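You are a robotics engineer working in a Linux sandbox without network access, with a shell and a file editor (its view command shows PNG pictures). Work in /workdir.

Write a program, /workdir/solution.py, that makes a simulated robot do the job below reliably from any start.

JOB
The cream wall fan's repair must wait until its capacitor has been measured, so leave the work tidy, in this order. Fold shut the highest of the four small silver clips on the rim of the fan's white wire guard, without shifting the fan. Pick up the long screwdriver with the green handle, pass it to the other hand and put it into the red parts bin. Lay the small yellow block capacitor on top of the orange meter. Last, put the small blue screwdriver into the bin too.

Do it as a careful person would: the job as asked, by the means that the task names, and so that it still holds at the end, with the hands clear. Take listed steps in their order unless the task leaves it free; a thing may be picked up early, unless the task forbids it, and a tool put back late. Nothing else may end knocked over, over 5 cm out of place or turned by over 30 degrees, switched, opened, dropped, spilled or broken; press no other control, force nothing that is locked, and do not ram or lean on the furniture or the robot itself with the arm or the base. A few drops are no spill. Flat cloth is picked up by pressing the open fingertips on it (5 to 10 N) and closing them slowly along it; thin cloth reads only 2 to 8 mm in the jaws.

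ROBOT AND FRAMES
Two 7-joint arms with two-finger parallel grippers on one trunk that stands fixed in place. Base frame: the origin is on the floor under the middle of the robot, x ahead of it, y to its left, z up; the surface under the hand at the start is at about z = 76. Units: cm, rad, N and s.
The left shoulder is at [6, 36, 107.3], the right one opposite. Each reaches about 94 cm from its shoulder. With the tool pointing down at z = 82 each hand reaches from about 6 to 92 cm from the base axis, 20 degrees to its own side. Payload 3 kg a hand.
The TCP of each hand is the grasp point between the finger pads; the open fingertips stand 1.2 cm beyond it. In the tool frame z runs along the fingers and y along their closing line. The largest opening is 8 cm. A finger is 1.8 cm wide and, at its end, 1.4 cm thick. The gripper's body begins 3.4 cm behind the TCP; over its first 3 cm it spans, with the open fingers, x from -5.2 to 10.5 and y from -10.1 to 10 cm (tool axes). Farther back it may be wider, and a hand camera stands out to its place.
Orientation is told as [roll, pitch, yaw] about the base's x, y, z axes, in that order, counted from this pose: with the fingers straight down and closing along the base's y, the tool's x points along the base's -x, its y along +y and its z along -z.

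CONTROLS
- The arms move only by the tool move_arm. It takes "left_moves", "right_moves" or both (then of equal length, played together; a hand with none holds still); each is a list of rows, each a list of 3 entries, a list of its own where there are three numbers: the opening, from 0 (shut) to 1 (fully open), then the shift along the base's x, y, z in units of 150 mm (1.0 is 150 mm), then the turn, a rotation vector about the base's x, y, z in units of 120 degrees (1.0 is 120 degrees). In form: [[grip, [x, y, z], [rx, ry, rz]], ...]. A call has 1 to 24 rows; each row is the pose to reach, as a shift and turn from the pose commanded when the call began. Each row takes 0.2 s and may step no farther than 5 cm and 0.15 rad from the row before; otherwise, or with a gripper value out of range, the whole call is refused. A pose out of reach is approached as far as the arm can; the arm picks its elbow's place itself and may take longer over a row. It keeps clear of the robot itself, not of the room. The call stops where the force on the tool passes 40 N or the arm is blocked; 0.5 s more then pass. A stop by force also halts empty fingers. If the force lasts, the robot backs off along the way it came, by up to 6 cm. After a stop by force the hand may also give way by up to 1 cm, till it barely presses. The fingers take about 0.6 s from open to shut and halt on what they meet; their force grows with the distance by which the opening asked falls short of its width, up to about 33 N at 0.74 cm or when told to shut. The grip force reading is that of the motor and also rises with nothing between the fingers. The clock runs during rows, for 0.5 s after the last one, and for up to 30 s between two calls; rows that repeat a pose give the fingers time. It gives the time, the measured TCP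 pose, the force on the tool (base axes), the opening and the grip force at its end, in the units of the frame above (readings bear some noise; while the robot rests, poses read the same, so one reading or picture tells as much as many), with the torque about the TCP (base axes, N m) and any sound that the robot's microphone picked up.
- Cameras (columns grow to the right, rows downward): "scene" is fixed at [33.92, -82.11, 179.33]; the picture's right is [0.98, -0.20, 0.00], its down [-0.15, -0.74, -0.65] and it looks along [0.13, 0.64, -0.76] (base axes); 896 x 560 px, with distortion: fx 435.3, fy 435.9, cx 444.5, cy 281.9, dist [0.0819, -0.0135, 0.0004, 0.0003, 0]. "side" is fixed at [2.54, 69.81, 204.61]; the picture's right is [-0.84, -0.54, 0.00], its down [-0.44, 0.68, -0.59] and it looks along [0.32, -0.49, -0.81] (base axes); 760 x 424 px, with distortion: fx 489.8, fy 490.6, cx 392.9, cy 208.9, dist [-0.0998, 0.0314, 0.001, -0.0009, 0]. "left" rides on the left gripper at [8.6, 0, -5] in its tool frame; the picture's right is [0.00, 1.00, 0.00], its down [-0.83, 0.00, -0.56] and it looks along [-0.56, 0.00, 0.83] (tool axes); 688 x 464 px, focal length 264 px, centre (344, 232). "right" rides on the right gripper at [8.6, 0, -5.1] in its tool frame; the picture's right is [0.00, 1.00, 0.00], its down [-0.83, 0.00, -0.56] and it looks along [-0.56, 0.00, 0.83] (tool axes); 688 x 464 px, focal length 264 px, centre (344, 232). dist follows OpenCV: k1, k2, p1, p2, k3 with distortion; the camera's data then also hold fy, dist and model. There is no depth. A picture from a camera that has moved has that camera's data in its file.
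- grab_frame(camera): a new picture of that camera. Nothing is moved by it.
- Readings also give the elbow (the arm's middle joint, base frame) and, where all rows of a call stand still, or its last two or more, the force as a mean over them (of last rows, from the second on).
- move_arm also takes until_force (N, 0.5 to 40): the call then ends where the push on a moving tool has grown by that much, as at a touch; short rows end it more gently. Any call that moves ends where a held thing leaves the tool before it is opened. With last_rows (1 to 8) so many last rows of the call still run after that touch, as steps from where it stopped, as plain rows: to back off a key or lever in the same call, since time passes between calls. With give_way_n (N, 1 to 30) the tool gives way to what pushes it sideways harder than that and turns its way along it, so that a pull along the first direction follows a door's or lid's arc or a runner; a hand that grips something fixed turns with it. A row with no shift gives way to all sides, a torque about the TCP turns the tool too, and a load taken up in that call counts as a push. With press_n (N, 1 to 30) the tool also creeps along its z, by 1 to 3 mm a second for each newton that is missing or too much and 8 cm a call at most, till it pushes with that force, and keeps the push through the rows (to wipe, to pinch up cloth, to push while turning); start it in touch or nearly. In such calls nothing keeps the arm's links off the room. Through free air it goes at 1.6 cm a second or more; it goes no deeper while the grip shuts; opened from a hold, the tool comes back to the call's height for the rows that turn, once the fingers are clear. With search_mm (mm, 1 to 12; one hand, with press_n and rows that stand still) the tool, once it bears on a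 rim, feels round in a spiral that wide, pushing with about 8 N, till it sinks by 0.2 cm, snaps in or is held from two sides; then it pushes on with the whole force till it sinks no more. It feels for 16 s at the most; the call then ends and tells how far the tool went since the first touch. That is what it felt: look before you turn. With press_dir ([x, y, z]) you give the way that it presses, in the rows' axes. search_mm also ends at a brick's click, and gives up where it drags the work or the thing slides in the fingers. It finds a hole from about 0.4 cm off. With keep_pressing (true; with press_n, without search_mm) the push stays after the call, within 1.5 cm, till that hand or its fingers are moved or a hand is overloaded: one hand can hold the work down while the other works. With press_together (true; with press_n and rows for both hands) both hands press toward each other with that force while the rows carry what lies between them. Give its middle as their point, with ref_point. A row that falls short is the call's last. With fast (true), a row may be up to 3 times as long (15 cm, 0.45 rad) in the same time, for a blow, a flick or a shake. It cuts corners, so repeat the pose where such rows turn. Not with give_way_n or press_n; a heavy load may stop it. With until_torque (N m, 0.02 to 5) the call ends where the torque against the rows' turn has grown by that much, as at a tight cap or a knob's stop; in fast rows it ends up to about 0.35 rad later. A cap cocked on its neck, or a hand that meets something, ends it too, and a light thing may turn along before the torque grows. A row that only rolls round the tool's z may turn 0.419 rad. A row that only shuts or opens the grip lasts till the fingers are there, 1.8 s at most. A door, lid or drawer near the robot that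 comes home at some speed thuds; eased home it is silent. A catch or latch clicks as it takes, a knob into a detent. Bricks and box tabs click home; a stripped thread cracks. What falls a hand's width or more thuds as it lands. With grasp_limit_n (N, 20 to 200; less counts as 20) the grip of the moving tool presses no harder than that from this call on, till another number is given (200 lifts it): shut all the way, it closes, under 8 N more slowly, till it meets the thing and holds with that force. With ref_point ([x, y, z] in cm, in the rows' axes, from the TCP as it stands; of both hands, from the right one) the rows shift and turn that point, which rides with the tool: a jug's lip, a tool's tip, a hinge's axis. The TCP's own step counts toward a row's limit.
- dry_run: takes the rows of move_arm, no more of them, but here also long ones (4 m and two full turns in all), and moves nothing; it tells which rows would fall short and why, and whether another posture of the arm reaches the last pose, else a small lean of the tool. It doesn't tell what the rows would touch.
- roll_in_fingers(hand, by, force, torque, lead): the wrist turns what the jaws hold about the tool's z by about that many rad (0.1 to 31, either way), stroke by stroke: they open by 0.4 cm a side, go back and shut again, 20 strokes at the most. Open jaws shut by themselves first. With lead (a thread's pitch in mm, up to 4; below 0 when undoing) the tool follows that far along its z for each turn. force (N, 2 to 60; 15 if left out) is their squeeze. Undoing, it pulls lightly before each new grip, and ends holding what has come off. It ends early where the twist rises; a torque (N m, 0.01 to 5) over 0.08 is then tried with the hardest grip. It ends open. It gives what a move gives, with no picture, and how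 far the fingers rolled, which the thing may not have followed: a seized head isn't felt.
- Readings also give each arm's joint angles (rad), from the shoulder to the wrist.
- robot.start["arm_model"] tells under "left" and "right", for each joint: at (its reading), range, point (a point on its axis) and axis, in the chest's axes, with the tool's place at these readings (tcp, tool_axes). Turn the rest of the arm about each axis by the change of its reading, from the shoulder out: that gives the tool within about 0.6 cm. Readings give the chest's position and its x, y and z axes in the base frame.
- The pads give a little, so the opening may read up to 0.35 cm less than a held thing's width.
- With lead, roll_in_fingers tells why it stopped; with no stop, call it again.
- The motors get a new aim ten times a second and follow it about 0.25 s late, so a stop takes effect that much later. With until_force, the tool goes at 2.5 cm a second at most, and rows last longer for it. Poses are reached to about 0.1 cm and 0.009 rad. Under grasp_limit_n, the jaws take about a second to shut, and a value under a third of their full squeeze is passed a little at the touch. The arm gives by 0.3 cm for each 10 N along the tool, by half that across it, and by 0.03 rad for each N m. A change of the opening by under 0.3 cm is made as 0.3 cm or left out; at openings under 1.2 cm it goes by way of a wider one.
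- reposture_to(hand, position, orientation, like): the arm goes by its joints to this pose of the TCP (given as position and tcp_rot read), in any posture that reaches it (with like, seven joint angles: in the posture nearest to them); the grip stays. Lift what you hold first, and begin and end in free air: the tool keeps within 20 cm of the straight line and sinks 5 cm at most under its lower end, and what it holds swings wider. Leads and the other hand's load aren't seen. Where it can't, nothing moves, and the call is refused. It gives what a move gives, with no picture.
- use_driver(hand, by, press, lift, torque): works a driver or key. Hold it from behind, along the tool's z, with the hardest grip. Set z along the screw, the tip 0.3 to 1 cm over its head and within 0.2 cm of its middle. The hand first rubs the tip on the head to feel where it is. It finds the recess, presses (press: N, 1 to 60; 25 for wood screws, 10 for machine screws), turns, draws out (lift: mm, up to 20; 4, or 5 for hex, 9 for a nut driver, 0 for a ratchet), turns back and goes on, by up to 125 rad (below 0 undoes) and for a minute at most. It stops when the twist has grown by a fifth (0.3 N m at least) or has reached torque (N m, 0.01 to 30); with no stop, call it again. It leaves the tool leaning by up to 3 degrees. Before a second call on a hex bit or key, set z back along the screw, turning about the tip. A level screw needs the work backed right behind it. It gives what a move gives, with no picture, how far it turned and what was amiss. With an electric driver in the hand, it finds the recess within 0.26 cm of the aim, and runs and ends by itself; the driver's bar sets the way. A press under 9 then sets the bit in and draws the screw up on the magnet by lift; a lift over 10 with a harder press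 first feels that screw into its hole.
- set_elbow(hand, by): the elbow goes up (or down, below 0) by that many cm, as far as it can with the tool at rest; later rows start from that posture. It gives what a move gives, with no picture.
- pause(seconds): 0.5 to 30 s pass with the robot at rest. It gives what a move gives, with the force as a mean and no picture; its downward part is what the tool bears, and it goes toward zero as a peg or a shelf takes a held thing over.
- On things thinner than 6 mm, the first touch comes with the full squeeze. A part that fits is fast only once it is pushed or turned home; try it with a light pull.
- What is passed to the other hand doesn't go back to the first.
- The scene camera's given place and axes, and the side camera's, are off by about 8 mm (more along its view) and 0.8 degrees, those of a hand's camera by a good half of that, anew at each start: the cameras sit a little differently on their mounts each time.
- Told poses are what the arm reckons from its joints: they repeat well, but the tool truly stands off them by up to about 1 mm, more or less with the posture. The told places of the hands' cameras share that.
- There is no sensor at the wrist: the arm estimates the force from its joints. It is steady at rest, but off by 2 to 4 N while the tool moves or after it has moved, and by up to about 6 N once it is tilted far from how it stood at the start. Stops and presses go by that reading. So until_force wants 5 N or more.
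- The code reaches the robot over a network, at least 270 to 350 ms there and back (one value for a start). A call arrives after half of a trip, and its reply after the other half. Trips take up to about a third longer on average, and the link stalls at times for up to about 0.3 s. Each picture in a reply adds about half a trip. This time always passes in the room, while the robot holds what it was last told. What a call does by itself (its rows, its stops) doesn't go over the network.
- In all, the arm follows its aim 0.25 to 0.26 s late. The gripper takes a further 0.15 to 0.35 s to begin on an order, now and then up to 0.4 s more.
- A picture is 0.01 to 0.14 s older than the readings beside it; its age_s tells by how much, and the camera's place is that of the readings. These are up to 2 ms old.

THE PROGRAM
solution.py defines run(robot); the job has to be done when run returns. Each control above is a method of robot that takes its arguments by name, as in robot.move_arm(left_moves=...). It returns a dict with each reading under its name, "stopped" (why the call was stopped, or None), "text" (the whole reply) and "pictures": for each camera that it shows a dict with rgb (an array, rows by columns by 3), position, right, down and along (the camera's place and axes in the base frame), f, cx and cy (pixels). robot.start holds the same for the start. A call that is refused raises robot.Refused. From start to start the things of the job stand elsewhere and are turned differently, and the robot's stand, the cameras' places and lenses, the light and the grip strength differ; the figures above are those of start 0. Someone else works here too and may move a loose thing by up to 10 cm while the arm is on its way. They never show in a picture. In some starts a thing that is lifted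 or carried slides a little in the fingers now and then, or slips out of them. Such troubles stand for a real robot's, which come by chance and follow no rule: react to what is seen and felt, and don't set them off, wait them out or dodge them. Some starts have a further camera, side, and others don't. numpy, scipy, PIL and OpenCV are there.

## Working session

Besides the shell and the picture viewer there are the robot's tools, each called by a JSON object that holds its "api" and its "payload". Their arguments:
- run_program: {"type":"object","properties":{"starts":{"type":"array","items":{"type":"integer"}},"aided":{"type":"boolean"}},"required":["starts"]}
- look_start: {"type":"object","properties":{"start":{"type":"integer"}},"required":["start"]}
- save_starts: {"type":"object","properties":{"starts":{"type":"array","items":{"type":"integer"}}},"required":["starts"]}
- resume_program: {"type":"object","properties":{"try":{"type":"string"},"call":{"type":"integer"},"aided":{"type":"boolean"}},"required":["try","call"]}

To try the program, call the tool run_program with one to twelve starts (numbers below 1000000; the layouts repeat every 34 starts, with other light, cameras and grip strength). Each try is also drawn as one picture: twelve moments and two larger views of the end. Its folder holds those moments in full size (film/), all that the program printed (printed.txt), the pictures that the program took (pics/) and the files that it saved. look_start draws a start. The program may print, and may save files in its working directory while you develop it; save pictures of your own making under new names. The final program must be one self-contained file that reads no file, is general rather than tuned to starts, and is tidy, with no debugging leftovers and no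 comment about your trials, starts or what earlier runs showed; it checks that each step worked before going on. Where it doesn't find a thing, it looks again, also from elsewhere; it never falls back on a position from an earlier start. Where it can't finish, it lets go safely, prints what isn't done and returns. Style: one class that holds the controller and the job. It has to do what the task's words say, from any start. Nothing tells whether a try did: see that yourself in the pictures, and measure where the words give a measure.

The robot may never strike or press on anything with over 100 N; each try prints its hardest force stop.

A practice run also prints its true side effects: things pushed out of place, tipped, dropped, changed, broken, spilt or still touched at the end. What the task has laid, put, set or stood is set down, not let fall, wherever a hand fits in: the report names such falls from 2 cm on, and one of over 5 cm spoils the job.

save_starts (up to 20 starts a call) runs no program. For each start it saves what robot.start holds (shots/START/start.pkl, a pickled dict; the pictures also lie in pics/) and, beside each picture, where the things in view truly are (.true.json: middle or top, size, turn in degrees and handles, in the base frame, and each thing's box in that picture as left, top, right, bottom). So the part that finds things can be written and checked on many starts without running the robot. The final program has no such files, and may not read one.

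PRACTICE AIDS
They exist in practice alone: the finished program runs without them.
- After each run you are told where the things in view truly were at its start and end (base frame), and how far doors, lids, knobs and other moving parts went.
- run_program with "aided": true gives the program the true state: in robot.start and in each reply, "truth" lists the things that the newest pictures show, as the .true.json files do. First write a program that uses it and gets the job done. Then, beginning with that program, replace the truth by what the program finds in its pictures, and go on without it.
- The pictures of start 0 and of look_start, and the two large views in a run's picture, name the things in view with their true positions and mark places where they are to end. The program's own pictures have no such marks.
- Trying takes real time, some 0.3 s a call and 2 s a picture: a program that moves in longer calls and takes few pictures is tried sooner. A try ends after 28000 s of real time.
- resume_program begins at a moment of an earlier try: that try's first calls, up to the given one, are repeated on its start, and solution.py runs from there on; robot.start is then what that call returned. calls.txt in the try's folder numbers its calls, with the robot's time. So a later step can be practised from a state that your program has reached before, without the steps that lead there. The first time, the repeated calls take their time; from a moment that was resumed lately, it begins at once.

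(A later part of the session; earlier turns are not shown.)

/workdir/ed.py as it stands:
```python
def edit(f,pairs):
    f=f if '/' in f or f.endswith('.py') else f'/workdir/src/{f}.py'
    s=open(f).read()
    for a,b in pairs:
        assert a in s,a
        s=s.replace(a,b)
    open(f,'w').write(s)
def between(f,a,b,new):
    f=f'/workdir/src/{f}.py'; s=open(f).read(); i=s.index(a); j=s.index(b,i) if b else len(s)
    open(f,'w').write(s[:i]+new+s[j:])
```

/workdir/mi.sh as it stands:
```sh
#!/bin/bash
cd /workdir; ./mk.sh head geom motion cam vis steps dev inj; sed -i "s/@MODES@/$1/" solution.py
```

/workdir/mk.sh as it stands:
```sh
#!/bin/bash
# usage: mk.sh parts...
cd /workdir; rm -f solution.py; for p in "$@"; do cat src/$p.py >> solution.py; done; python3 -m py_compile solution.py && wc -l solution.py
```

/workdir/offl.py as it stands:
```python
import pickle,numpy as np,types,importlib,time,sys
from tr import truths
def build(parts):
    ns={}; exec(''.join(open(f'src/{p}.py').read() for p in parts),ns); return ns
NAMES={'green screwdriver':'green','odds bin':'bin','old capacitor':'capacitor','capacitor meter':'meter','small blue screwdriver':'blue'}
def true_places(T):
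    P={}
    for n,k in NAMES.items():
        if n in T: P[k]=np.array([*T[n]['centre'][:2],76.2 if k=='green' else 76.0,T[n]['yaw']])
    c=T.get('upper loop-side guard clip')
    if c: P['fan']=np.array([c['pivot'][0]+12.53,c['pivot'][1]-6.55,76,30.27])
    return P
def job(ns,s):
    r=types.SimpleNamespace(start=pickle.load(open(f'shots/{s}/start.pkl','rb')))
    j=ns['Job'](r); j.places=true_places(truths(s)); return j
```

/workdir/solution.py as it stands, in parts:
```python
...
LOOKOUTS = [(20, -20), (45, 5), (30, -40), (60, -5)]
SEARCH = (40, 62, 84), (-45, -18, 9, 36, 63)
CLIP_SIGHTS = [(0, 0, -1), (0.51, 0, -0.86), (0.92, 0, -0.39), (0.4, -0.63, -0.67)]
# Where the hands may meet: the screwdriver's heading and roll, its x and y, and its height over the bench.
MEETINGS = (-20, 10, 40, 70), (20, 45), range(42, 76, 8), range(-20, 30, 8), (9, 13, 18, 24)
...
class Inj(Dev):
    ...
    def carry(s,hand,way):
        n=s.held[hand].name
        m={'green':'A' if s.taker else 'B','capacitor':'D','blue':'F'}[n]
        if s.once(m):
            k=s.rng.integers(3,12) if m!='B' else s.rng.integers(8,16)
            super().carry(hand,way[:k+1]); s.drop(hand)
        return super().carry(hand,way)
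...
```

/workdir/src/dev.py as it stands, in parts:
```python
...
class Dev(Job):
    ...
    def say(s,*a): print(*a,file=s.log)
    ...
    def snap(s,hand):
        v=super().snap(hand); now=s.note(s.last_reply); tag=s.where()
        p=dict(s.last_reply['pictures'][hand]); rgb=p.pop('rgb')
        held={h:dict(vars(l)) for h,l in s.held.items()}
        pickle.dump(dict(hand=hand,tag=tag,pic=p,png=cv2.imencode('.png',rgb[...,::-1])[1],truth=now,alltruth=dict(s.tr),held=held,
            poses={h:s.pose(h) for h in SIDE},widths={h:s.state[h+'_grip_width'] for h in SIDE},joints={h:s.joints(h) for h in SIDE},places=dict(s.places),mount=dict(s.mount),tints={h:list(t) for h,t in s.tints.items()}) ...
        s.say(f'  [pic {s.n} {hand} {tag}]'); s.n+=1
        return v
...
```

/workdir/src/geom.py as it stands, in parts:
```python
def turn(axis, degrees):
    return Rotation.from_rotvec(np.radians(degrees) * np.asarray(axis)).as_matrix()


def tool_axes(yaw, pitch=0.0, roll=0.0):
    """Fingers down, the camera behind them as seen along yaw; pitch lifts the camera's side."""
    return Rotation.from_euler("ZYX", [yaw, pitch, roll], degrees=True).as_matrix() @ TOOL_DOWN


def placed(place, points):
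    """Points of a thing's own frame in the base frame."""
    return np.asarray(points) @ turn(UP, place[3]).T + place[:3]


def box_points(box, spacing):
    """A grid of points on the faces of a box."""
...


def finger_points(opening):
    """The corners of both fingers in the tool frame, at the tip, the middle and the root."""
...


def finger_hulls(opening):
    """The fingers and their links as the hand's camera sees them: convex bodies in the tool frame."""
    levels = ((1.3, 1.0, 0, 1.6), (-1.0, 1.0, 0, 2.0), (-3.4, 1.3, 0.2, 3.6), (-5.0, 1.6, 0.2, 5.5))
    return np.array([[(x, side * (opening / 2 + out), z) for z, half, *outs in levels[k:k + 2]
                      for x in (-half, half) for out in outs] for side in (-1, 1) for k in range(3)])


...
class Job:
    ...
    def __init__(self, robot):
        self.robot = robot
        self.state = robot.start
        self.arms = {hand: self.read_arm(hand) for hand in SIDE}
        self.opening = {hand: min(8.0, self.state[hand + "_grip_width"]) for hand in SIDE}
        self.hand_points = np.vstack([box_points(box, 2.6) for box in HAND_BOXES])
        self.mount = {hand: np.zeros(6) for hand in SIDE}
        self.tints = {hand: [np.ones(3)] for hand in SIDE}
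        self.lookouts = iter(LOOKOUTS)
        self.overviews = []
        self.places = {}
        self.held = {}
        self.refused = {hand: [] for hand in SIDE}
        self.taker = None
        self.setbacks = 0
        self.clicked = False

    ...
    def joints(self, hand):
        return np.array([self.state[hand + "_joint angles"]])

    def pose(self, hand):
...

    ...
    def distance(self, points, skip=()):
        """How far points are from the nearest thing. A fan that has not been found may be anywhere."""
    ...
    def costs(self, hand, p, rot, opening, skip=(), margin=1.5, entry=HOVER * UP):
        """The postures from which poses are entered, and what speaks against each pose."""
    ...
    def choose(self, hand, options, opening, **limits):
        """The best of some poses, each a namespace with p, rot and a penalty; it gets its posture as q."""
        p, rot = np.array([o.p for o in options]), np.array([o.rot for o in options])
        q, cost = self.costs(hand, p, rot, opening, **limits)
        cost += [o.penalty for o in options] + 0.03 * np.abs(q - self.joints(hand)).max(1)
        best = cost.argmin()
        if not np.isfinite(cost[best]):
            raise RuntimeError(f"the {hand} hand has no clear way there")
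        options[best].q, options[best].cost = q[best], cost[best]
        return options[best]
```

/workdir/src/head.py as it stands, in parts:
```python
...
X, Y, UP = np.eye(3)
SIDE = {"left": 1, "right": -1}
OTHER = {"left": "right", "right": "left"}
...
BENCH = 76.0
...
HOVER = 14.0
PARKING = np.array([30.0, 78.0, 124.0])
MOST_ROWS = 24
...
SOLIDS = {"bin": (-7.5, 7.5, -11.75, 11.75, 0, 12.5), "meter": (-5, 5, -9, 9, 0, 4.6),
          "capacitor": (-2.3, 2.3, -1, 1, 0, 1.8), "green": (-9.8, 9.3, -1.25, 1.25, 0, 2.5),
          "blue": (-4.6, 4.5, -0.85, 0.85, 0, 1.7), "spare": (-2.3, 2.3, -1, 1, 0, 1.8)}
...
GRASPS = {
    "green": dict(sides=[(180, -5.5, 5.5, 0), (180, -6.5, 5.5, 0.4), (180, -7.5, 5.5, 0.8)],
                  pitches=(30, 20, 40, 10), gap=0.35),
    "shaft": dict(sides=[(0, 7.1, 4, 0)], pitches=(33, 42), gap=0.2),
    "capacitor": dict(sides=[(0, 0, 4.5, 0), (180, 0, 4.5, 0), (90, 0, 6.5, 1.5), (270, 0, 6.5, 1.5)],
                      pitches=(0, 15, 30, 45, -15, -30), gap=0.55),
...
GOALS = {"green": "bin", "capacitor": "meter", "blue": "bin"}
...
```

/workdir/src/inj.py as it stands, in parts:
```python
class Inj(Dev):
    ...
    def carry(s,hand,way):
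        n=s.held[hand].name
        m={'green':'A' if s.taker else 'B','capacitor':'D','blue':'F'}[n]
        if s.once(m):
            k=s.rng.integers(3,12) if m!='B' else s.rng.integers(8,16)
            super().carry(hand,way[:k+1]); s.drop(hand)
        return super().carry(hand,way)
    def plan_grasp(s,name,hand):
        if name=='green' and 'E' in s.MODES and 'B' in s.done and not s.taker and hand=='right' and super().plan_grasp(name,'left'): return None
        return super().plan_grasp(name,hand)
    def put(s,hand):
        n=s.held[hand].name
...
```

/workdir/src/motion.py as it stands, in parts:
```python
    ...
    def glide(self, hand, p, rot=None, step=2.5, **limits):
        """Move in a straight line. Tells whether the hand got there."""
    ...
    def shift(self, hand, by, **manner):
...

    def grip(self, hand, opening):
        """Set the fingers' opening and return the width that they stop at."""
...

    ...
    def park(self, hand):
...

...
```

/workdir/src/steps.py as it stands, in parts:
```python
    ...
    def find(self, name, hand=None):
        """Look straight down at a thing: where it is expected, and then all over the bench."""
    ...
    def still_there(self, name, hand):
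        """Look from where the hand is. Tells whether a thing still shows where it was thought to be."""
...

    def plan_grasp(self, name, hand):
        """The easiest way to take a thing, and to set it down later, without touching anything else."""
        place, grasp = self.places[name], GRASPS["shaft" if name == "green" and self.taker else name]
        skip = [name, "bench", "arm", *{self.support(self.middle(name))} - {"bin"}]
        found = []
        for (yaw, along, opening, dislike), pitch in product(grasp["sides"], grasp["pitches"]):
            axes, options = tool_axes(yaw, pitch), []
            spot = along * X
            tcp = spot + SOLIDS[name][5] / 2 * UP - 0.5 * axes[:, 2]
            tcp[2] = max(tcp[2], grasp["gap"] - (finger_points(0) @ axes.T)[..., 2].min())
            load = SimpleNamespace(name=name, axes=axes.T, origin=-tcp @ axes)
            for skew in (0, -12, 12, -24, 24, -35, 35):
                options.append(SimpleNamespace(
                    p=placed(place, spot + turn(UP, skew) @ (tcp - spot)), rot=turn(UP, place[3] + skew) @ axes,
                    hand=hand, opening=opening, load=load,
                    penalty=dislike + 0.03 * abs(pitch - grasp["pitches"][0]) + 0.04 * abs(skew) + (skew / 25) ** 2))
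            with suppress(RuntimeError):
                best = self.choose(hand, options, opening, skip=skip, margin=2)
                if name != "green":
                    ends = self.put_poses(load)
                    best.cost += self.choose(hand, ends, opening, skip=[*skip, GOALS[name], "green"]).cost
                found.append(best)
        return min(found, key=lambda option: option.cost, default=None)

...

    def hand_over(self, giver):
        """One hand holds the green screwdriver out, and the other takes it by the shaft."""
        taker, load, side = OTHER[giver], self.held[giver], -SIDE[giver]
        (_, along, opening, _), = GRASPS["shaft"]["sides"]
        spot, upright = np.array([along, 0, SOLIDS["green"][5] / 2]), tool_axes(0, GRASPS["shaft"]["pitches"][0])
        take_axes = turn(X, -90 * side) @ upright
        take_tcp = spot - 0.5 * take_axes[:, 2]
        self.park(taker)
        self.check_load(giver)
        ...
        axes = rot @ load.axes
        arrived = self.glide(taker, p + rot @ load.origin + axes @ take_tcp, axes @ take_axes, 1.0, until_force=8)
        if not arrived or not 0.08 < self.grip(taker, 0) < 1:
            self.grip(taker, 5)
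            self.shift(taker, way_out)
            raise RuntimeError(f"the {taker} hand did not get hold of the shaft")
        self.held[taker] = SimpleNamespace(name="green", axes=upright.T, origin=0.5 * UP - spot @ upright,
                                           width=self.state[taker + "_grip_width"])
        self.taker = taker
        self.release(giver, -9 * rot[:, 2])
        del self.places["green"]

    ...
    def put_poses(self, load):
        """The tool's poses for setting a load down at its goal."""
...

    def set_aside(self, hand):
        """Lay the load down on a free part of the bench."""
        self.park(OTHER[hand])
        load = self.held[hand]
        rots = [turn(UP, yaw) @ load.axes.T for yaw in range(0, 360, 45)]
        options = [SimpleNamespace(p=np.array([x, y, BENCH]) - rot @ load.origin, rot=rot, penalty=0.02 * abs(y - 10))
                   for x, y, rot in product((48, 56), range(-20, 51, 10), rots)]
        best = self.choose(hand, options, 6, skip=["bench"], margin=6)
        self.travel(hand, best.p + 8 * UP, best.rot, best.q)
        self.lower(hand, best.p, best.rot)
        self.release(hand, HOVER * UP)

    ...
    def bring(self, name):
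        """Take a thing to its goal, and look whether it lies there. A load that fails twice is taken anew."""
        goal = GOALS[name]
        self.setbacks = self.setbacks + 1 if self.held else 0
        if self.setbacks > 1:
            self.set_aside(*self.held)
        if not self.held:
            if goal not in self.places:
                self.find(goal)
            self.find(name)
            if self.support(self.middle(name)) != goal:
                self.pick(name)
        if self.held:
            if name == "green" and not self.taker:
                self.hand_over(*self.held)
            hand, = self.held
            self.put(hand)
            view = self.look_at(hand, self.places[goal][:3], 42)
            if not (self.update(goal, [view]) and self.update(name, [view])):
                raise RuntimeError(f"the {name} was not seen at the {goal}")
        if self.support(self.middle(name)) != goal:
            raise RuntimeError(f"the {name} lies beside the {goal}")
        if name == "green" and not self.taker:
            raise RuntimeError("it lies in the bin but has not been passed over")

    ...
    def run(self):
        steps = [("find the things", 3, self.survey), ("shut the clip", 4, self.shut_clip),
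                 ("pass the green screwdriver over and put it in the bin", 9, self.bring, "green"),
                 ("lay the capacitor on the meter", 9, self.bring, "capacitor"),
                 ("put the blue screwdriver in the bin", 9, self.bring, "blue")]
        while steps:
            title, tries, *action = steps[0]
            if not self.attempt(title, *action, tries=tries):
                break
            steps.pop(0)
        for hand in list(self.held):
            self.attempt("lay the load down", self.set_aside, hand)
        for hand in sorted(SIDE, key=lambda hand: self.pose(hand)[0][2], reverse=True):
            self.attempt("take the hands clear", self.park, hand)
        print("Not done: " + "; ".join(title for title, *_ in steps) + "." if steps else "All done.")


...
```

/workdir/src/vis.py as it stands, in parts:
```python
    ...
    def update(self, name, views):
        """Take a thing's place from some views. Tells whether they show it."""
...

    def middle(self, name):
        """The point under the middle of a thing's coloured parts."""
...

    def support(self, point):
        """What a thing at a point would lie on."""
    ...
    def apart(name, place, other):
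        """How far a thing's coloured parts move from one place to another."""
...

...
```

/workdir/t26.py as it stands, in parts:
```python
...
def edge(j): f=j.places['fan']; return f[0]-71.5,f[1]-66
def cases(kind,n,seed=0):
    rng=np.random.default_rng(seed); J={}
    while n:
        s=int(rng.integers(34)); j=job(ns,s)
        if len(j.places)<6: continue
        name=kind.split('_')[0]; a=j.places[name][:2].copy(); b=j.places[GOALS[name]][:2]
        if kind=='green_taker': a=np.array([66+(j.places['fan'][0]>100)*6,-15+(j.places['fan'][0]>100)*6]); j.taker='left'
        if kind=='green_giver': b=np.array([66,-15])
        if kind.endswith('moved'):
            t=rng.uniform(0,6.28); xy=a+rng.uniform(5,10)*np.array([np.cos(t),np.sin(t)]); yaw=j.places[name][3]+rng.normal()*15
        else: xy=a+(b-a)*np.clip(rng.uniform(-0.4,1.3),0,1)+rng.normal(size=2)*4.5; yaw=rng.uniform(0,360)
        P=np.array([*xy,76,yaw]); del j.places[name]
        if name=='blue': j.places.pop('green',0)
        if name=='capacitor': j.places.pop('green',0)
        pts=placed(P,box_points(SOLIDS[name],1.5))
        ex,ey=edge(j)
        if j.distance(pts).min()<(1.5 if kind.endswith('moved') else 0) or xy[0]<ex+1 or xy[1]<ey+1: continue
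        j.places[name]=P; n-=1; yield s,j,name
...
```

```bash
cd /workdir && cat > e2.py <<'E'
from ed import *
edit('head',[
('''    "capacitor": dict(sides=[(0, 0, 4.5, 0)''','''    "makeshift": dict(sides=[(0, -6, 5.5, 0), (180, -6, 5.5, 0), (0, -2.4, 5, 0.5), (180, -2.4, 5, 0.5), (0, 2.5, 4, 1)],
                      pitches=(20, 0, 40, 50, -15), gap=0.35),
    "capacitor": dict(sides=[(0, 0, 4.5, 0)'''),
('''PARKING =''','''OPEN_BENCH = np.array([52.0, 8.0, BENCH])
PARKING ='''),
])
edit('geom',[
('''def finger_hulls(opening):''','''def hold(name, way, side=0, pitch=0):
    """How a thing lies in the tool frame once it is taken in one of the ways of GRASPS."""
    (yaw, along, _, _), gap = GRASPS[way]["sides"][side], GRASPS[way]["gap"]
    axes = tool_axes(yaw, GRASPS[way]["pitches"][pitch])
    tcp = along * X + SOLIDS[name][5] / 2 * UP - 0.5 * axes[:, 2]
    tcp[2] = max(tcp[2], gap - (finger_points(0) @ axes.T)[..., 2].min())
    return SimpleNamespace(name=name, axes=axes.T, origin=-tcp @ axes)


def tool_poses(load, places):
    """The tool's positions and axes that have its load lie at each of some places."""
    places = np.array(places, float)
    rots = Rotation.from_rotvec(np.outer(places[:, 3], UP), degrees=True).as_matrix() @ load.axes.T
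    return places[:, :3] - rots @ load.origin, rots


def finger_hulls(opening):'''),
('''        self.taker = None
''','''        self.keeper = {}
        self.passed = False
'''),
('''        p, rot = np.array([o.p for o in options]), np.array([o.rot for o in options])
''','''        if not options:
            raise RuntimeError(f"the {hand} hand has no clear way there")
        p, rot = np.array([o.p for o in options]), np.array([o.rot for o in options])
'''),
])
between('steps','    def plan_grasp(','    def hand_over(','''    def usual_grasp(self, name):
        return "shaft" if name == "green" and self.passed else name

    def plan_grasp(self, name, way, hand):
        """A hand's easiest grasp of a kind that takes a thing, and later sets it down, touching nothing else."""
        place, sides, pitches = self.places[name], GRASPS[way]["sides"], GRASPS[way]["pitches"]
        skip = [name, "bench", "arm", *{self.support(self.middle(name))} - {"bin"}]
        skews, found = (0, -12, 12, -24, 24, -35, 35), []
        for (side, (_, along, opening, dislike)), pitch in product(enumerate(sides), range(len(pitches))):
            load = hold(name, way, side, pitch)
            skewed = [(*placed(place, along * (X - turn(UP, skew) @ X)), place[3] + skew) for skew in skews]
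            options = [SimpleNamespace(p=p, rot=rot, hand=hand, opening=opening, load=load,
                                       penalty=0.04 * abs(skew) + (skew / 25) ** 2)
                       for p, rot, skew in zip(*tool_poses(load, skewed), skews)]
            with suppress(RuntimeError):
                best = self.choose(hand, options, opening, skip=skip, margin=2)
                best.cost += dislike + 0.03 * abs(pitches[pitch] - pitches[0])
                if name != "green":
                    ends = self.put_poses(load)
                    best.cost += self.choose(hand, ends, opening, skip=[*skip, GOALS[name], "green"]).cost
                found.append(best)
        return min(found, key=lambda option: option.cost, default=None)

    def pick(self, name):
        """Pick a thing up, with whichever hand does it more easily. One that lies awkwardly is moved first."""
        hands = [self.keeper] if name == "green" and self.keeper else SIDE
        for way in [self.usual_grasp(name)] + ["makeshift"] * (name == "green"):
            grasps = [grasp for grasp in (self.plan_grasp(name, way, hand) for hand in hands) if grasp]
            if grasps:
                self.take(min(grasps, key=lambda option: option.cost))
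                if way != "makeshift":
                    return
                self.set_aside(*self.held)
                break
        else:
            self.nudge(name, max(hands, key=lambda hand: SIDE[hand] * self.places[name][1]))
        raise RuntimeError(f"the {name} had to be moved into the open first")

    def take(self, grasp):
        """Carry a planned grasp out, with a look from above and another one before the fingers close."""
        hand, name = grasp.hand, grasp.load.name
        before = self.places[name]
        if name == "blue":
            self.find("bin", hand)
        self.park(OTHER[hand])
        self.travel(hand, grasp.p + HOVER * UP, grasp.rot, grasp.q)
        if not self.update(name, [self.snap(hand)]) or self.apart(name, self.places[name], before) > 1.2:
            raise RuntimeError(f"the {name} is not where it was seen")
        place = self.places[name]
        rot = turn(UP, place[3] - before[3]) @ grasp.rot
        p = placed(place, (grasp.p - before[:3]) @ turn(UP, before[3]))
        self.grip(hand, grasp.opening)
        self.glide(hand, p + 4 * UP, rot, until_force=12)
        if not self.glide(hand, p, rot, step=0.5, until_force=8):
            self.shift(hand, 0.3 * UP)
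            place[2] += self.pose(hand)[0][2] - p[2] - 0.3
        if not self.still_there(name, hand):
            self.glide(hand, p + HOVER * UP)
            raise RuntimeError(f"the {name} is not between the fingers")
        grasp.load.width = self.grip(hand, 0)
        if grasp.load.width < 0.08:
            raise RuntimeError(f"the fingers closed beside the {name}")
        self.held[hand] = grasp.load
        del self.places[name]
        if name == "green":
            self.keeper = hand
        self.shift(hand, 6 * UP, step=1.0)

    def nudge(self, name, hand):
        """Push a thing that cannot be taken toward the open bench, with the shut fingertips."""
        place, spot, options = self.places[name], self.middle(name), []
        for angle in (0, 90, 180, 270):
            way = turn(UP, place[3] + angle) @ X
            behind = ((spot - placed(place, box_points(SOLIDS[name], 20))) @ way).max() + 2.3
            clearance = self.distance(spot + UP + np.outer(range(2, 11, 2), way), [name])
            if clearance.min() > 0.5 and way @ (OPEN_BENCH - spot) > -6:
                options += [SimpleNamespace(p=spot - behind * way + 1.85 * UP, rot=tool_axes(yaw, pitch), way=way,
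                                            penalty=-0.3 * min(clearance[-1], 10))
                            for yaw, pitch in product(range(0, 360, 15), (0, 25, 45))]
        self.park(OTHER[hand])
        best = self.choose(hand, options, 0, skip=[name, "bench"])
        self.travel(hand, best.p + HOVER * UP, best.rot, best.q)
        self.grip(hand, 0)
        if not self.glide(hand, best.p, best.rot, step=0.5, until_force=8):
            self.shift(hand, 0.3 * UP)
        self.shift(hand, 10 * best.way, step=0.4, until_force=8)
        self.shift(hand, HOVER * UP - best.way)

''')
edit('geom',[('self.keeper = {}','self.keeper = None')])
edit('steps',[
('''        self.taker = taker
''','''        self.keeper, self.passed = taker, True
'''),
('name == "green" and not self.taker:\n                self.hand_over','name == "green" and not self.passed:\n                self.hand_over'),
('name == "green" and not self.taker:\n            raise','name == "green" and not self.passed:\n            raise'),
('''        """Lay the load down on a free part of the bench."""
        self.park(OTHER[hand])
        load = self.held[hand]
        rots = [turn(UP, yaw) @ load.axes.T for yaw in range(0, 360, 45)]
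        options = [SimpleNamespace(p=np.array([x, y, BENCH]) - rot @ load.origin, rot=rot, penalty=0.02 * abs(y - 10))
                   for x, y, rot in product((48, 56), range(-20, 51, 10), rots)]
        best = self.choose(hand, options, 6, skip=["bench"], margin=6)
''','''        """Lay the load down on a free part of the bench, where the usual grasp can take it again."""
        self.park(OTHER[hand])
        load, limits = self.held[hand], dict(opening=6, skip=["bench"], margin=5)
        places = [(*OPEN_BENCH + (x, y, 0), yaw) for x, y, yaw in product((-6, 0, 6), range(-28, 43, 7), range(0, 360, 30))]
        _, later = self.costs(hand, *tool_poses(hold(load.name, self.usual_grasp(load.name)), places), **limits)
        options = [SimpleNamespace(p=p, rot=rot, penalty=min(cost, 20) + 0.03 * np.linalg.norm(p - self.pose(hand)[0]))
                   for p, rot, cost in zip(*tool_poses(load, places), later)]
        best = self.choose(hand, options, **limits)
'''),
(', 9, self.bring',', 12, self.bring'),
])
edit('inj',[("'A' if s.taker else","'A' if s.passed else"),
("""    def plan_grasp(s,name,hand):
        if name=='green' and 'E' in s.MODES and 'B' in s.done and not s.taker and hand=='right' and super().plan_grasp(name,'left'): return None
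        return super().plan_grasp(name,hand)
""","""    def plan_grasp(s,name,way,hand):
        g=super().plan_grasp(name,way,hand); s.say('PLAN',name,way,hand,g and round(g.cost,1)); return g
""")])
edit('t26.py',[("j.taker='left'","j.keeper='left'; j.passed=True")])
E
python3 e2.py && cat > t28.py <<'E'
from t26 import *
class Stop(Exception): pass
for kind in sys.argv[2:]:
    c=collections.Counter(); bad=[]; aside=[]; t=time.time()
    for s,j,name in cases(kind,int(sys.argv[1])):
        if kind=='green_giver': j.keeper='right'
        if kind=='blue_wall':
            rng=np.random.default_rng(int(j.places[name][3]*100)); b=j.places['bin']; g=rng.uniform(1,7); k=rng.choice([-1,1])
            loc=[k*(7.5+g),rng.uniform(-10,10),0] if rng.random()<.6 else [rng.uniform(-6,6),k*(11.75+g),0]
            xy=placed(b,loc); j.places[name]=np.array([*xy,b[3]+(90 if abs(loc[0])>7.5 else 0)+rng.choice([0,180])+rng.normal()*5])
            if xy[0]<edge(j)[0]+1: continue
        for h,q in (('left',[-1.1,-0.2,0,1.9,0,1.5,-1.1]),('right',[-1.1,-0.2,0,1.9,0,1.5,-1.1])): j.state=dict(j.state); j.state[h+'_joint angles']=q
        j.park=lambda h:None; log=[]
        def take(g): log.append('take'); g.load.width=2; j.held[g.hand]=g.load; j.keeper=g.hand if name=='green' else None; del j.places[name]
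        def travel(h,p,R,q):
            f=sys._getframe(1); log.append(f.f_code.co_name)
            if log[-1]=='set_aside':
                l=j.held[h]; j.held={}; o=p-8*UP+R@l.origin; d=R@l.axes[:,0]; j.places[name]=np.array([*o,np.degrees(np.arctan2(d[1],d[0]))])
                g=j.plan_grasp(name,j.usual_grasp(name),h); aside.append((round(f.f_locals['best'].cost,1),g and round(g.cost,1)))
            else: j.places[name]=j.places[name]+np.append(8*f.f_locals['best'].way,0)
            raise RuntimeError('moved')
        j.take=take; j.travel=travel; P=j.places[name].copy()
        for k in range(5):
            try: j.pick(name); break
            except RuntimeError as e:
                if str(e)!='moved': log.append('FAIL'); bad.append((s,P[[0,1,3]].round().astype(int).tolist(),log)); break
        c[' '.join(log)]+=1
    print(kind,dict(c),'%.0fs'%(time.time()-t),bad[:20],'aside worst',sorted([(float(a),b and float(b)) for a,b in aside],key=lambda a:-a[0])[:6])
E
export OMP_NUM_THREADS=1; python3 t28.py 80 green_taker green_giver > o1.txt 2>&1 & python3 t28.py 60 blue_wall > o2.txt 2>&1; wait; cat o1.txt o2.txt
```

```text
green_taker {'take set_aside take': 53, 'take': 26, 'FAIL': 1} 138s [(29, [70, -16, 294], ['FAIL'])] aside worst [(7.1, 0.1), (7.1, np.float64(0.0)), (5.0, 0.1), (5.0, 0.1), (4.9, 0.2), (4.9, 0.1)]
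green_giver {'FAIL': 3, 'take': 58, 'take set_aside take': 18, 'take set_aside take set_aside take set_aside take set_aside take set_aside': 1} 131s [(28, [94, -10, 293], ['FAIL']), (33, [101, -14, 112], ['FAIL']), (6, [99, -25, 174], ['FAIL'])] aside worst [(23.9, None), (23.9, None), (23.9, None), (23.9, None), (23.9, None), (7.7, 0.1)]
blue_wall {'take': 16, 'nudge take': 11, 'FAIL': 22, 'nudge FAIL': 3, 'nudge nudge take': 2} 92s [(11, [31, 10, 199], ['FAIL']), (22, [52, -8, 292], ['FAIL']), (7, [16, -17, 99], ['FAIL']), (6, [34, -6, 452], ['FAIL']), (20, [33, -18, 183], ['nudge', 'FAIL']), (23, [32, -14, -68], ['FAIL']), (18, [40, -6, 7], ['FAIL']), (7, [45, -19, 288], ['FAIL']), (23, [33, 4, 31], ['FAIL']), (30, [43, -27, 204], ['FAIL']), (0, [31, -14, 185], ['FAIL']), (22, [50, -26, 212], ['FAIL']), (5, [37, -25, 299], ['FAIL']), (14, [57, -18, -92], ['FAIL']), (14, [36, -27, 181], ['nudge', 'FAIL']), (30, [31, -2, 18], ['nudge', 'FAIL']), (27, [46, -23, 211], ['FAIL']), (32, [16, -15, 250], ['FAIL']), (26, [22, -13, -78], ['FAIL']), (28, [42, -1, 436], ['FAIL'])] aside worst []
```

```bash
cd /workdir && sed -i 's/product(range(0, 360, 15), (0, 25, 45))/product(range(0, 360, 15), (0, 25, 48, -25))/' src/steps.py && sed -i "s/bad.append((s,P\[\[0,1,3\]\].round().astype(int).tolist(),log))/bad.append((s,P[[0,1,3]].round().astype(int).tolist(),len(log),round(float(j.distance(j.middle(name)[None]+UP,[name])[0]),1)))/; s/^        c\[' '.join(log)\]+=1/        c[' '.join(log)]+=1\n        if len(log)>6: print('LOOP',s,P.round())/" t28.py; export OMP_NUM_THREADS=1; python3 t28.py 80 green_giver > o1.txt 2>&1 & python3 t28.py 60 blue_wall > o2.txt 2>&1; wait; cut -c1-900 o1.txt o2.txt
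```

```text
LOOP 6 [ 91. -20.  76. 273.]
green_giver {'FAIL': 3, 'take': 58, 'take set_aside take': 18, 'take set_aside take set_aside take set_aside take set_aside take set_aside': 1} 133s [(28, [94, -10, 293], 1, 12.5), (33, [101, -14, 112], 1, 17.4), (6, [99, -25, 174], 1, 18.4)] aside worst [(23.9, None), (23.9, None), (23.9, None), (23.9, None), (23.9, None), (7.7, 0.1)]
blue_wall {'take': 16, 'nudge take': 13, 'nudge nudge take': 4, 'FAIL': 18, 'nudge FAIL': 3} 110s [(22, [52, -8, 292], 1, 1.9), (7, [16, -17, 99], 1, 3.3), (6, [34, -6, 452], 1, 1.3), (23, [32, -14, -68], 1, 2.2), (18, [40, -6, 7], 1, 1.0), (7, [45, -19, 288], 1, 1.3), (23, [33, 4, 31], 1, 1.3), (0, [31, -14, 185], 1, 2.1), (5, [37, -25, 299], 1, 1.4), (14, [57, -18, -92], 1, 1.4), (14, [36, -27, 181], 2, 2.6), (30, [31, -2, 18], 2, 2.7), (27, [46, -23, 211], 1, 1.3), (32, [16, -15, 250], 1, 2.0), (26, [22, -13, -78], 1, 2.2), (28, [42, -1, 436], 1, 1.9), (4, [31, -35, -10], 1, 2.6), (3, [29, -20, 113], 2, 2.3), (26, [22, -18, -79], 1, 3.1), (6, [52, 2, 453], 1, 1.4)] aside worst []
```

```bash
cd /workdir && cat > t29.py <<'E'
from t26 import *
j=job(ns,6); j.places['green']=np.array([91,-20,76,273.]); j.keeper='right'
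for h in SIDE: j.state=dict(j.state); j.state[h+'_joint angles']=[-1.1,-0.2,0,1.9,0,1.5,-1.1]
g=j.plan_grasp('green','makeshift','right'); print(g.cost,g.load.axes.round(2),g.load.origin)
del j.places['green']; j.held['right']=g.load
places = [(*OPEN_BENCH + (x, y, 0), yaw) for x, y, yaw in product((-6, 0, 6), range(-28, 43, 7), range(0, 360, 30))]
lim=dict(opening=6, skip=["bench"], margin=5)
_,a=j.costs('right',*tool_poses(hold('green','green'),places),**lim); _,b=j.costs('right',*tool_poses(g.load,places),**lim)
print(np.isfinite(a).sum(),np.isfinite(b).sum(),np.sort(a)[:5],np.sort(b)[:5],np.sort(a+b)[:5],j.places)
for k in np.argsort(b)[:8]: print(np.round(places[k]),a[k],b[k])
E
python3 t29.py
```

```text
6.513938906694822 [[-0.77  0.    0.64]
 [ 0.    1.    0.  ]
 [-0.64  0.   -0.77]] [-2.78002336  0.          0.07936564]
25 4 [0.76259331 0.77603366 0.80299273 0.81738308 1.040629  ] [2.19099438 2.19158682 2.48638326 3.56066979        inf] [inf inf inf inf inf] {'bin': array([ 42.6,  -7.5,  76. , 177. ]), 'capacitor': array([ 58.7, -12.6,  76. , -57. ]), 'meter': array([ 46.6,  21.9,  76. , 146. ]), 'blue': array([ 36.6, -38.9,  76. ,  29. ]), 'fan': array([101.53,  25.95,  76.  ,  30.27])}
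[58.  8. 76. 90.] inf 2.190994384424703
[58.  8. 76.  0.] inf 2.191586815050806
[ 58. -20.  76.  30.] inf 2.4863832619997517
[ 58.   8.  76. 330.] inf 3.5606697945251087
[ 58.  43.  76. 120.] inf inf
[ 58.  43.  76. 150.] inf inf
[ 58.  43.  76. 180.] inf inf
[ 58.  43.  76. 210.] inf inf
```

```bash
cd /workdir && python3 - <<'E'
from ed import *
edit('steps',[('''        places = [(*OPEN_BENCH + (x, y, 0), yaw) for x, y, yaw in product((-6, 0, 6), range(-28, 43, 7), range(0, 360, 30))]
''','''        places = list(product(*SPARE_SPOTS, [BENCH], range(0, 360, 30)))
'''),('penalty=min(cost, 20) + 0.03 * np.linalg.norm(p - self.pose(hand)[0]))','penalty=min(cost, 20) + 0.04 * np.linalg.norm(p - OPEN_BENCH))')])
edit('head',[('''SEARCH = (40, 62, 84), (-45, -18, 9, 36, 63)
''','''SEARCH = (40, 62, 84), (-45, -18, 9, 36, 63)
'''),('''# Where the hands may meet''','''# The x and y at which a load may be laid down for a while.
SPARE_SPOTS = range(46, 71, 6), range(-27, 44, 7)
# Where the hands may meet''')])
E
export OMP_NUM_THREADS=1; python3 t28.py 50 green_giver > o1.txt 2>&1 & python3 t28.py 50 green_taker > o2.txt 2>&1; wait; cut -c1-900 o1.txt o2.txt; ./mi.sh ABDF; sed -i 's/k=s.rng.integers(3,12) if/k=s.rng.integers(1,7) if/' solution.py
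```

```text
green_giver {'FAIL': 2, 'take': 37, 'take set_aside take': 11} 84s [(28, [94, -10, 293], 1, 12.5), (33, [101, -14, 112], 1, 17.4)] aside worst [(3.6, 0.2), (3.5, 0.1), (3.2, 0.1), (3.1, 0.1), (3.1, 0.1), (1.7, 0.2)]
green_taker {'take set_aside take': 33, 'take': 17} 116s [] aside worst [(6.5, 0.1), (3.9, 0.1), (3.8, 0.1), (3.6, 0.1), (2.9, np.float64(0.0)), (2.7, 0.1)]
1240 solution.py
```

{"api": "run_program", "payload": {"starts": [27,28,31,32,0], "aided": true}}

```text
start 27: the program ran to its end; ended at 550 s after 203 calls; force stops 0; side effects: none; picture: runs/027_start27/film.png
truly, at the start (base frame, cm): upper loop-side guard clip middle [78.3, 32.6, 106.0], turned to 80.0 degrees (shut 0.0, open 80.0); green screwdriver middle [83.2, -20.3, 77.4], turned 11.0 degrees; odds bin middle [33.5, -20.8, 82.2], turned 122.0 degrees; old capacitor middle [36.7, -1.6, 76.9], turned -108.0 degrees; capacitor meter middle [33.1, 22.6, 78.3], turned -32.0 degrees; small blue screwdriver middle [46.4, -40.4, 76.8], turned 59.0 degrees; fan rotor middle [90.8, 25.5, 92.5], turned to -0.0 degrees (shut 0.0, open 360.0); red motor lead middle [75.5, 20.3, 83.2]
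truly, at the end (base frame, cm): upper loop-side guard clip middle [79.2, 32.9, 106.3], turned to 0.1 degrees (shut 0.0, open 80.0); green screwdriver middle [32.9, -20.5, 77.6], turned 37.0 degrees; odds bin middle [33.5, -20.8, 82.2], turned 122.0 degrees; old capacitor middle [32.9, 23.0, 80.6], turned 148.0 degrees; capacitor meter middle [33.1, 22.6, 78.3], turned -32.0 degrees; small blue screwdriver middle [34.4, -17.9, 77.8], turned -62.0 degrees
truly, parts that move: upper loop-side guard clip turns from 0 (shut) to 80 (open) degrees: 80 at the start, 0.1 to 80 on the way, 0.1 at the end; fan rotor turns from 0 (shut) to 360 (open) degrees: -0 at the start, -0.1 to -0 on the way, -0.1 at the end; fan head turns from 0 (shut) to 35 (open) degrees: 0.1 at the start, 0.1 to 0.1 on the way, 0.1 at the end; pliers handle turns from 0 (shut) to 32 (open) degrees: 0.2 at the start, 0.2 to 0.5 on the way, 0.5 at the end; meter test key slides from 0 (shut) to 2 (open) mm: -0 at the start, -0 to -0 on the way, -0 at the end; fan tilt joint turns from 0 (shut) to 25 (open) degrees: -0 at the start, -0 to -0 on the way, -0 at the end; meter needle turns from 0 (shut) to 90 (open) degrees: 0 at the start, 0 to 0 on the way, 0 at the end; fan speed knob turns from 0 (shut) to 135 (open) degrees: 0 at the start, 0 to 0 on the way, 0 at the end
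inject B
Trying to pass the green screwdriver over and put it in the bin: the green left the right hand.
inject A
Trying to pass the green screwdriver over and put it in the bin: the green left the left hand.
inject D
Trying to lay the capacitor on the meter: the capacitor left the left hand.
inject F
Trying to put the blue screwdriver in the bin: the blue left the right hand.
All done.

start 28: the program ran to its end; ended at 759 s after 250 calls; force stops 0; side effects: black cloth was pushed out of place; picture: runs/027_start28/film.png
truly, at the start (base frame, cm): upper loop-side guard clip middle [88.3, 42.6, 106.0], turned to 80.0 degrees (shut 0.0, open 80.0); green screwdriver middle [93.2, -10.3, 77.4], turned 11.0 degrees; odds bin middle [50.2, -8.5, 82.2], turned 166.0 degrees; old capacitor middle [53.1, 11.6, 76.9], turned -70.0 degrees; capacitor meter middle [51.0, 43.5, 78.3], turned -120.0 degrees; small blue screwdriver middle [39.7, -33.7, 76.8], turned 70.0 degrees
truly, at the end (base frame, cm): green screwdriver middle [50.4, -8.3, 77.6], turned -104.0 degrees; odds bin middle [50.2, -8.5, 82.2], turned 166.0 degrees; old capacitor middle [53.1, 11.5, 76.9], turned -70.0 degrees; capacitor meter middle [51.0, 43.5, 78.3], turned -120.0 degrees; small blue screwdriver middle [39.7, -33.7, 76.8], turned 70.0 degrees
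truly, parts that move: upper loop-side guard clip turns from 0 (shut) to 80 (open) degrees: 80 at the start, 0.1 to 80 on the way, 0.1 at the end; meter test key slides from 0 (shut) to 2 (open) mm: -0 at the start, -0 to -0 on the way, -0 at the end; fan head turns from 0 (shut) to 35 (open) degrees: 0.1 at the start, 0.1 to 0.1 on the way, 0.1 at the end; fan rotor turns from 0 (shut) to 360 (open) degrees: -0 at the start, -0 to -0 on the way, -0 at the end; fan tilt joint turns from 0 (shut) to 25 (open) degrees: -0 at the start, -0 to -0 on the way, -0 at the end; upper neck-side guard clip turns from 0 (shut) to 80 (open) degrees: 80 at the start, 80 to 80 on the way, 80 at the end; fan speed knob turns from 0 (shut) to 135 (open) degrees: 0 at the start, 0 to 0 on the way, 0 at the end; meter needle turns from 0 (shut) to 90 (open) degrees: 0 at the start, 0 to 0 on the way, 0 at the end
inject B
Trying to pass the green screwdriver over and put it in the bin: the green left the right hand.
inject A
Trying to pass the green screwdriver over and put it in the bin: the green left the left hand.
Trying to pass the green screwdriver over and put it in the bin: the green had to be moved into the open first.
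Trying to lay the capacitor on the meter: the capacitor is not where it was seen.
Trying to lay the capacitor on the meter: the capacitor is not between the fingers.
Trying to lay the capacitor on the meter: the capacitor is not between the fingers.
Trying to lay the capacitor on the meter: the capacitor is not between the fingers.
Trying to lay the capacitor on the meter: the capacitor is not between the fingers.
Trying to lay the capacitor on the meter: the capacitor is not between the fingers.
Trying to lay the capacitor on the meter: the capacitor is not between the fingers.
Trying to lay the capacitor on the meter: the capacitor is not between the fingers.
Trying to lay the capacitor on the meter: the capacitor is not between the fingers.
Trying to lay the capacitor on the meter: the capacitor is not between the fingers.
Trying to lay the capacitor on the meter: the capacitor is not between the fingers.
Trying to lay the capacitor on the meter: the capacitor is not between the fingers.
Not done: lay the capacitor on the meter; put the blue screwdriver in the bin.

start 31: the program ran to its end; ended at 2574 s after 655 calls; force stops 1, the hardest at 40 N; side effects: blue screwdriver on the floor; picture: runs/027_start31/film.png
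truly, at the start (base frame, cm): upper loop-side guard clip middle [73.3, 37.6, 106.0], turned to 80.0 degrees (shut 0.0, open 80.0); green screwdriver middle [78.2, -15.3, 77.4], turned 11.0 degrees; odds bin middle [32.4, -13.5, 82.2], turned 3.0 degrees; old capacitor middle [42.0, 19.6, 76.9], turned -125.0 degrees; capacitor meter middle [27.8, 42.9, 78.3], turned 177.0 degrees; small blue screwdriver middle [43.4, -37.9, 76.8], turned 56.0 degrees; meter test key middle [28.1, 50.1, 79.8], slid to -0.0 (shut 0.0, open 0.2)
truly, at the end (base frame, cm): green screwdriver middle [32.5, -12.7, 77.6], turned -87.0 degrees; odds bin middle [32.4, -13.5, 82.2], turned 3.0 degrees; old capacitor middle [28.3, 42.5, 80.5], turned -2.0 degrees; capacitor meter middle [27.8, 42.9, 78.3], turned 177.0 degrees; small blue screwdriver middle [-17.9, -134.9, 0.8], turned 116.0 degrees
truly, parts that move: upper loop-side guard clip turns from 0 (shut) to 80 (open) degrees: 80 at the start, 0.1 to 80 on the way, 0.1 at the end; meter test key slides from 0 (shut) to 2 (open) mm: -0 at the start, -0 to -0 on the way, -0 at the end; fan head turns from 0 (shut) to 35 (open) degrees: 0.1 at the start, 0.1 to 1.8 on the way, 1.8 at the end; pliers handle turns from 0 (shut) to 32 (open) degrees: 0.2 at the start, 0.2 to 0.4 on the way, 0.4 at the end; meter needle turns from 0 (shut) to 90 (open) degrees: 0 at the start, 0 to 0 on the way, 0 at the end; fan rotor turns from 0 (shut) to 360 (open) degrees: -0 at the start, -0 to -0 on the way, 0 at the end; fan tilt joint turns from 0 (shut) to 25 (open) degrees: -0 at the start, -0.5 to -0 on the way, -0.5 at the end; upper neck-side guard clip turns from 0 (shut) to 80 (open) degrees: 80 at the start, 80 to 80 on the way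, 80 at the end
inject B
Trying to pass the green screwdriver over and put it in the bin: the green left the right hand.
inject A
Trying to pass the green screwdriver over and put it in the bin: the green left the left hand.
Trying to pass the green screwdriver over and put it in the bin: the left arm found no way.
inject D
Trying to lay the capacitor on the meter: the capacitor left the left hand.
inject F
Trying to put the blue screwdriver in the bin: the blue left the right hand.
Trying to put the blue screwdriver in the bin: the blue was not found.
Trying to put the blue screwdriver in the bin: the blue was not found.
Trying to put the blue screwdriver in the bin: the blue was not found.
Trying to put the blue screwdriver in the bin: the blue was not found.
Trying to put the blue screwdriver in the bin: the blue was not found.
Trying to put the blue screwdriver in the bin: the blue was not found.
Trying to put the blue screwdriver in the bin: the blue was not found.
Trying to put the blue screwdriver in the bin: the blue was not found.
Trying to put the blue screwdriver in the bin: the blue was not found.
Trying to put the blue screwdriver in the bin: the blue was not found.
Trying to put the blue screwdriver in the bin: the blue was not found.
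Not done: put the blue screwdriver in the bin.

start 32: the program ran to its end; ended at 743 s after 254 calls; force stops 0; side effects: blue screwdriver was dropped, not set down; small blue screwdriver was let fall 20 cm into its place; picture: runs/027_start32/film.png
truly, at the start (base frame, cm): upper loop-side guard clip middle [73.3, 27.7, 106.0], turned to 80.0 degrees (shut 0.0, open 80.0); green screwdriver middle [78.2, -25.2, 77.4], turned 11.0 degrees; odds bin middle [30.0, -17.8, 82.2], turned 73.0 degrees; old capacitor middle [35.0, -0.6, 76.9], turned 89.0 degrees; capacitor meter middle [39.9, 39.3, 78.3], turned 102.0 degrees; small blue screwdriver middle [31.6, -39.1, 76.8], turned 134.0 degrees
truly, at the end (base frame, cm): green screwdriver middle [30.2, -18.1, 77.6], turned 164.0 degrees; odds bin middle [30.0, -17.8, 82.2], turned 73.0 degrees; old capacitor middle [39.6, 39.1, 80.5], turned -78.0 degrees; capacitor meter middle [39.9, 39.3, 78.3], turned 102.0 degrees; small blue screwdriver middle [28.4, -39.8, 76.8], turned 91.0 degrees
truly, parts that move: upper loop-side guard clip turns from 0 (shut) to 80 (open) degrees: 80 at the start, 0.1 to 80 on the way, 0.1 at the end; fan head turns from 0 (shut) to 35 (open) degrees: 0.1 at the start, 0.1 to 0.1 on the way, 0.1 at the end; fan rotor turns from 0 (shut) to 360 (open) degrees: -0 at the start, -0.1 to -0 on the way, -0.1 at the end; fan tilt joint turns from 0 (shut) to 25 (open) degrees: -0 at the start, -0 to -0 on the way, -0 at the end; pliers handle turns from 0 (shut) to 32 (open) degrees: 0.2 at the start, 0.2 to 0.2 on the way, 0.2 at the end; meter test key slides from 0 (shut) to 2 (open) mm: -0 at the start, -0 to -0 on the way, -0 at the end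; meter needle turns from 0 (shut) to 90 (open) degrees: 0 at the start, 0 to 0 on the way, 0 at the end; upper neck-side guard clip turns from 0 (shut) to 80 (open) degrees: 80 at the start, 80 to 80 on the way, 80 at the end
inject B
Trying to pass the green screwdriver over and put it in the bin: the green left the right hand.
inject A
Trying to pass the green screwdriver over and put it in the bin: the green left the left hand.
inject D
Trying to lay the capacitor on the meter: the capacitor left the left hand.
inject F
Trying to put the blue screwdriver in the bin: the blue left the right hand.
Trying to put the blue screwdriver in the bin: the left arm found no way.
Trying to put the blue screwdriver in the bin: the left arm found no way.
Trying to put the blue screwdriver in the bin: the left arm found no way.
Trying to put the blue screwdriver in the bin: the left arm found no way.
Trying to put the blue screwdriver in the bin: the left arm found no way.
Trying to put the blue screwdriver in the bin: the left arm found no way.
Trying to put the blue screwdriver in the bin: the left arm found no way.
Trying to put the blue screwdriver in the bin: the left arm found no way.
Trying to put the blue screwdriver in the bin: the left arm found no way.
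Trying to put the blue screwdriver in the bin: the left arm found no way.
Trying to put the blue screwdriver in the bin: the left arm found no way.
Not done: put the blue screwdriver in the bin.

start 0: the program ran to its end; ended at 536 s after 207 calls; force stops 0; side effects: none; picture: runs/027_start0/film.png
truly, at the start (base frame, cm): upper loop-side guard clip middle [78.3, 22.6, 106.0], turned to 80.0 degrees (shut 0.0, open 80.0); green screwdriver middle [83.2, -30.3, 77.4], turned 11.0 degrees; odds bin middle [35.5, -23.6, 82.2], turned -90.0 degrees; old capacitor middle [45.2, 2.3, 76.9], turned 146.0 degrees; capacitor meter middle [30.5, 23.3, 78.3], turned -54.0 degrees; small blue screwdriver middle [47.1, -53.8, 76.8], turned 56.0 degrees
truly, at the end (base frame, cm): green screwdriver middle [35.5, -23.6, 77.6], turned 0.0 degrees; odds bin middle [35.5, -23.6, 82.2], turned -90.0 degrees; old capacitor middle [30.9, 23.3, 80.5], turned -54.0 degrees; capacitor meter middle [30.5, 23.3, 78.3], turned -54.0 degrees; small blue screwdriver middle [32.8, -25.7, 78.3], turned 84.0 degrees
truly, parts that move: upper loop-side guard clip turns from 0 (shut) to 80 (open) degrees: 80 at the start, 0.1 to 80 on the way, 0.1 at the end; fan head turns from 0 (shut) to 35 (open) degrees: 0.1 at the start, 0.1 to 0.1 on the way, 0.1 at the end; pliers handle turns from 0 (shut) to 32 (open) degrees: 0.2 at the start, 0.2 to 0.3 on the way, 0.3 at the end; meter test key slides from 0 (shut) to 2 (open) mm: -0 at the start, -0 to -0 on the way, -0 at the end; meter needle turns from 0 (shut) to 90 (open) degrees: 0 at the start, 0 to 0 on the way, 0 at the end; fan rotor turns from 0 (shut) to 360 (open) degrees: -0 at the start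, -0.1 to -0 on the way, -0.1 at the end; fan tilt joint turns from 0 (shut) to 25 (open) degrees: -0 at the start, -0 to -0 on the way, -0 at the end; upper neck-side guard clip turns from 0 (shut) to 80 (open) degrees: 80 at the start, 80 to 80 on the way, 80 at the end
inject B
Trying to pass the green screwdriver over and put it in the bin: the green left the right hand.
inject A
Trying to pass the green screwdriver over and put it in the bin: the green left the left hand.
inject D
Trying to lay the capacitor on the meter: the capacitor left the right hand.
inject F
Trying to put the blue screwdriver in the bin: the blue left the right hand.
All done.
```

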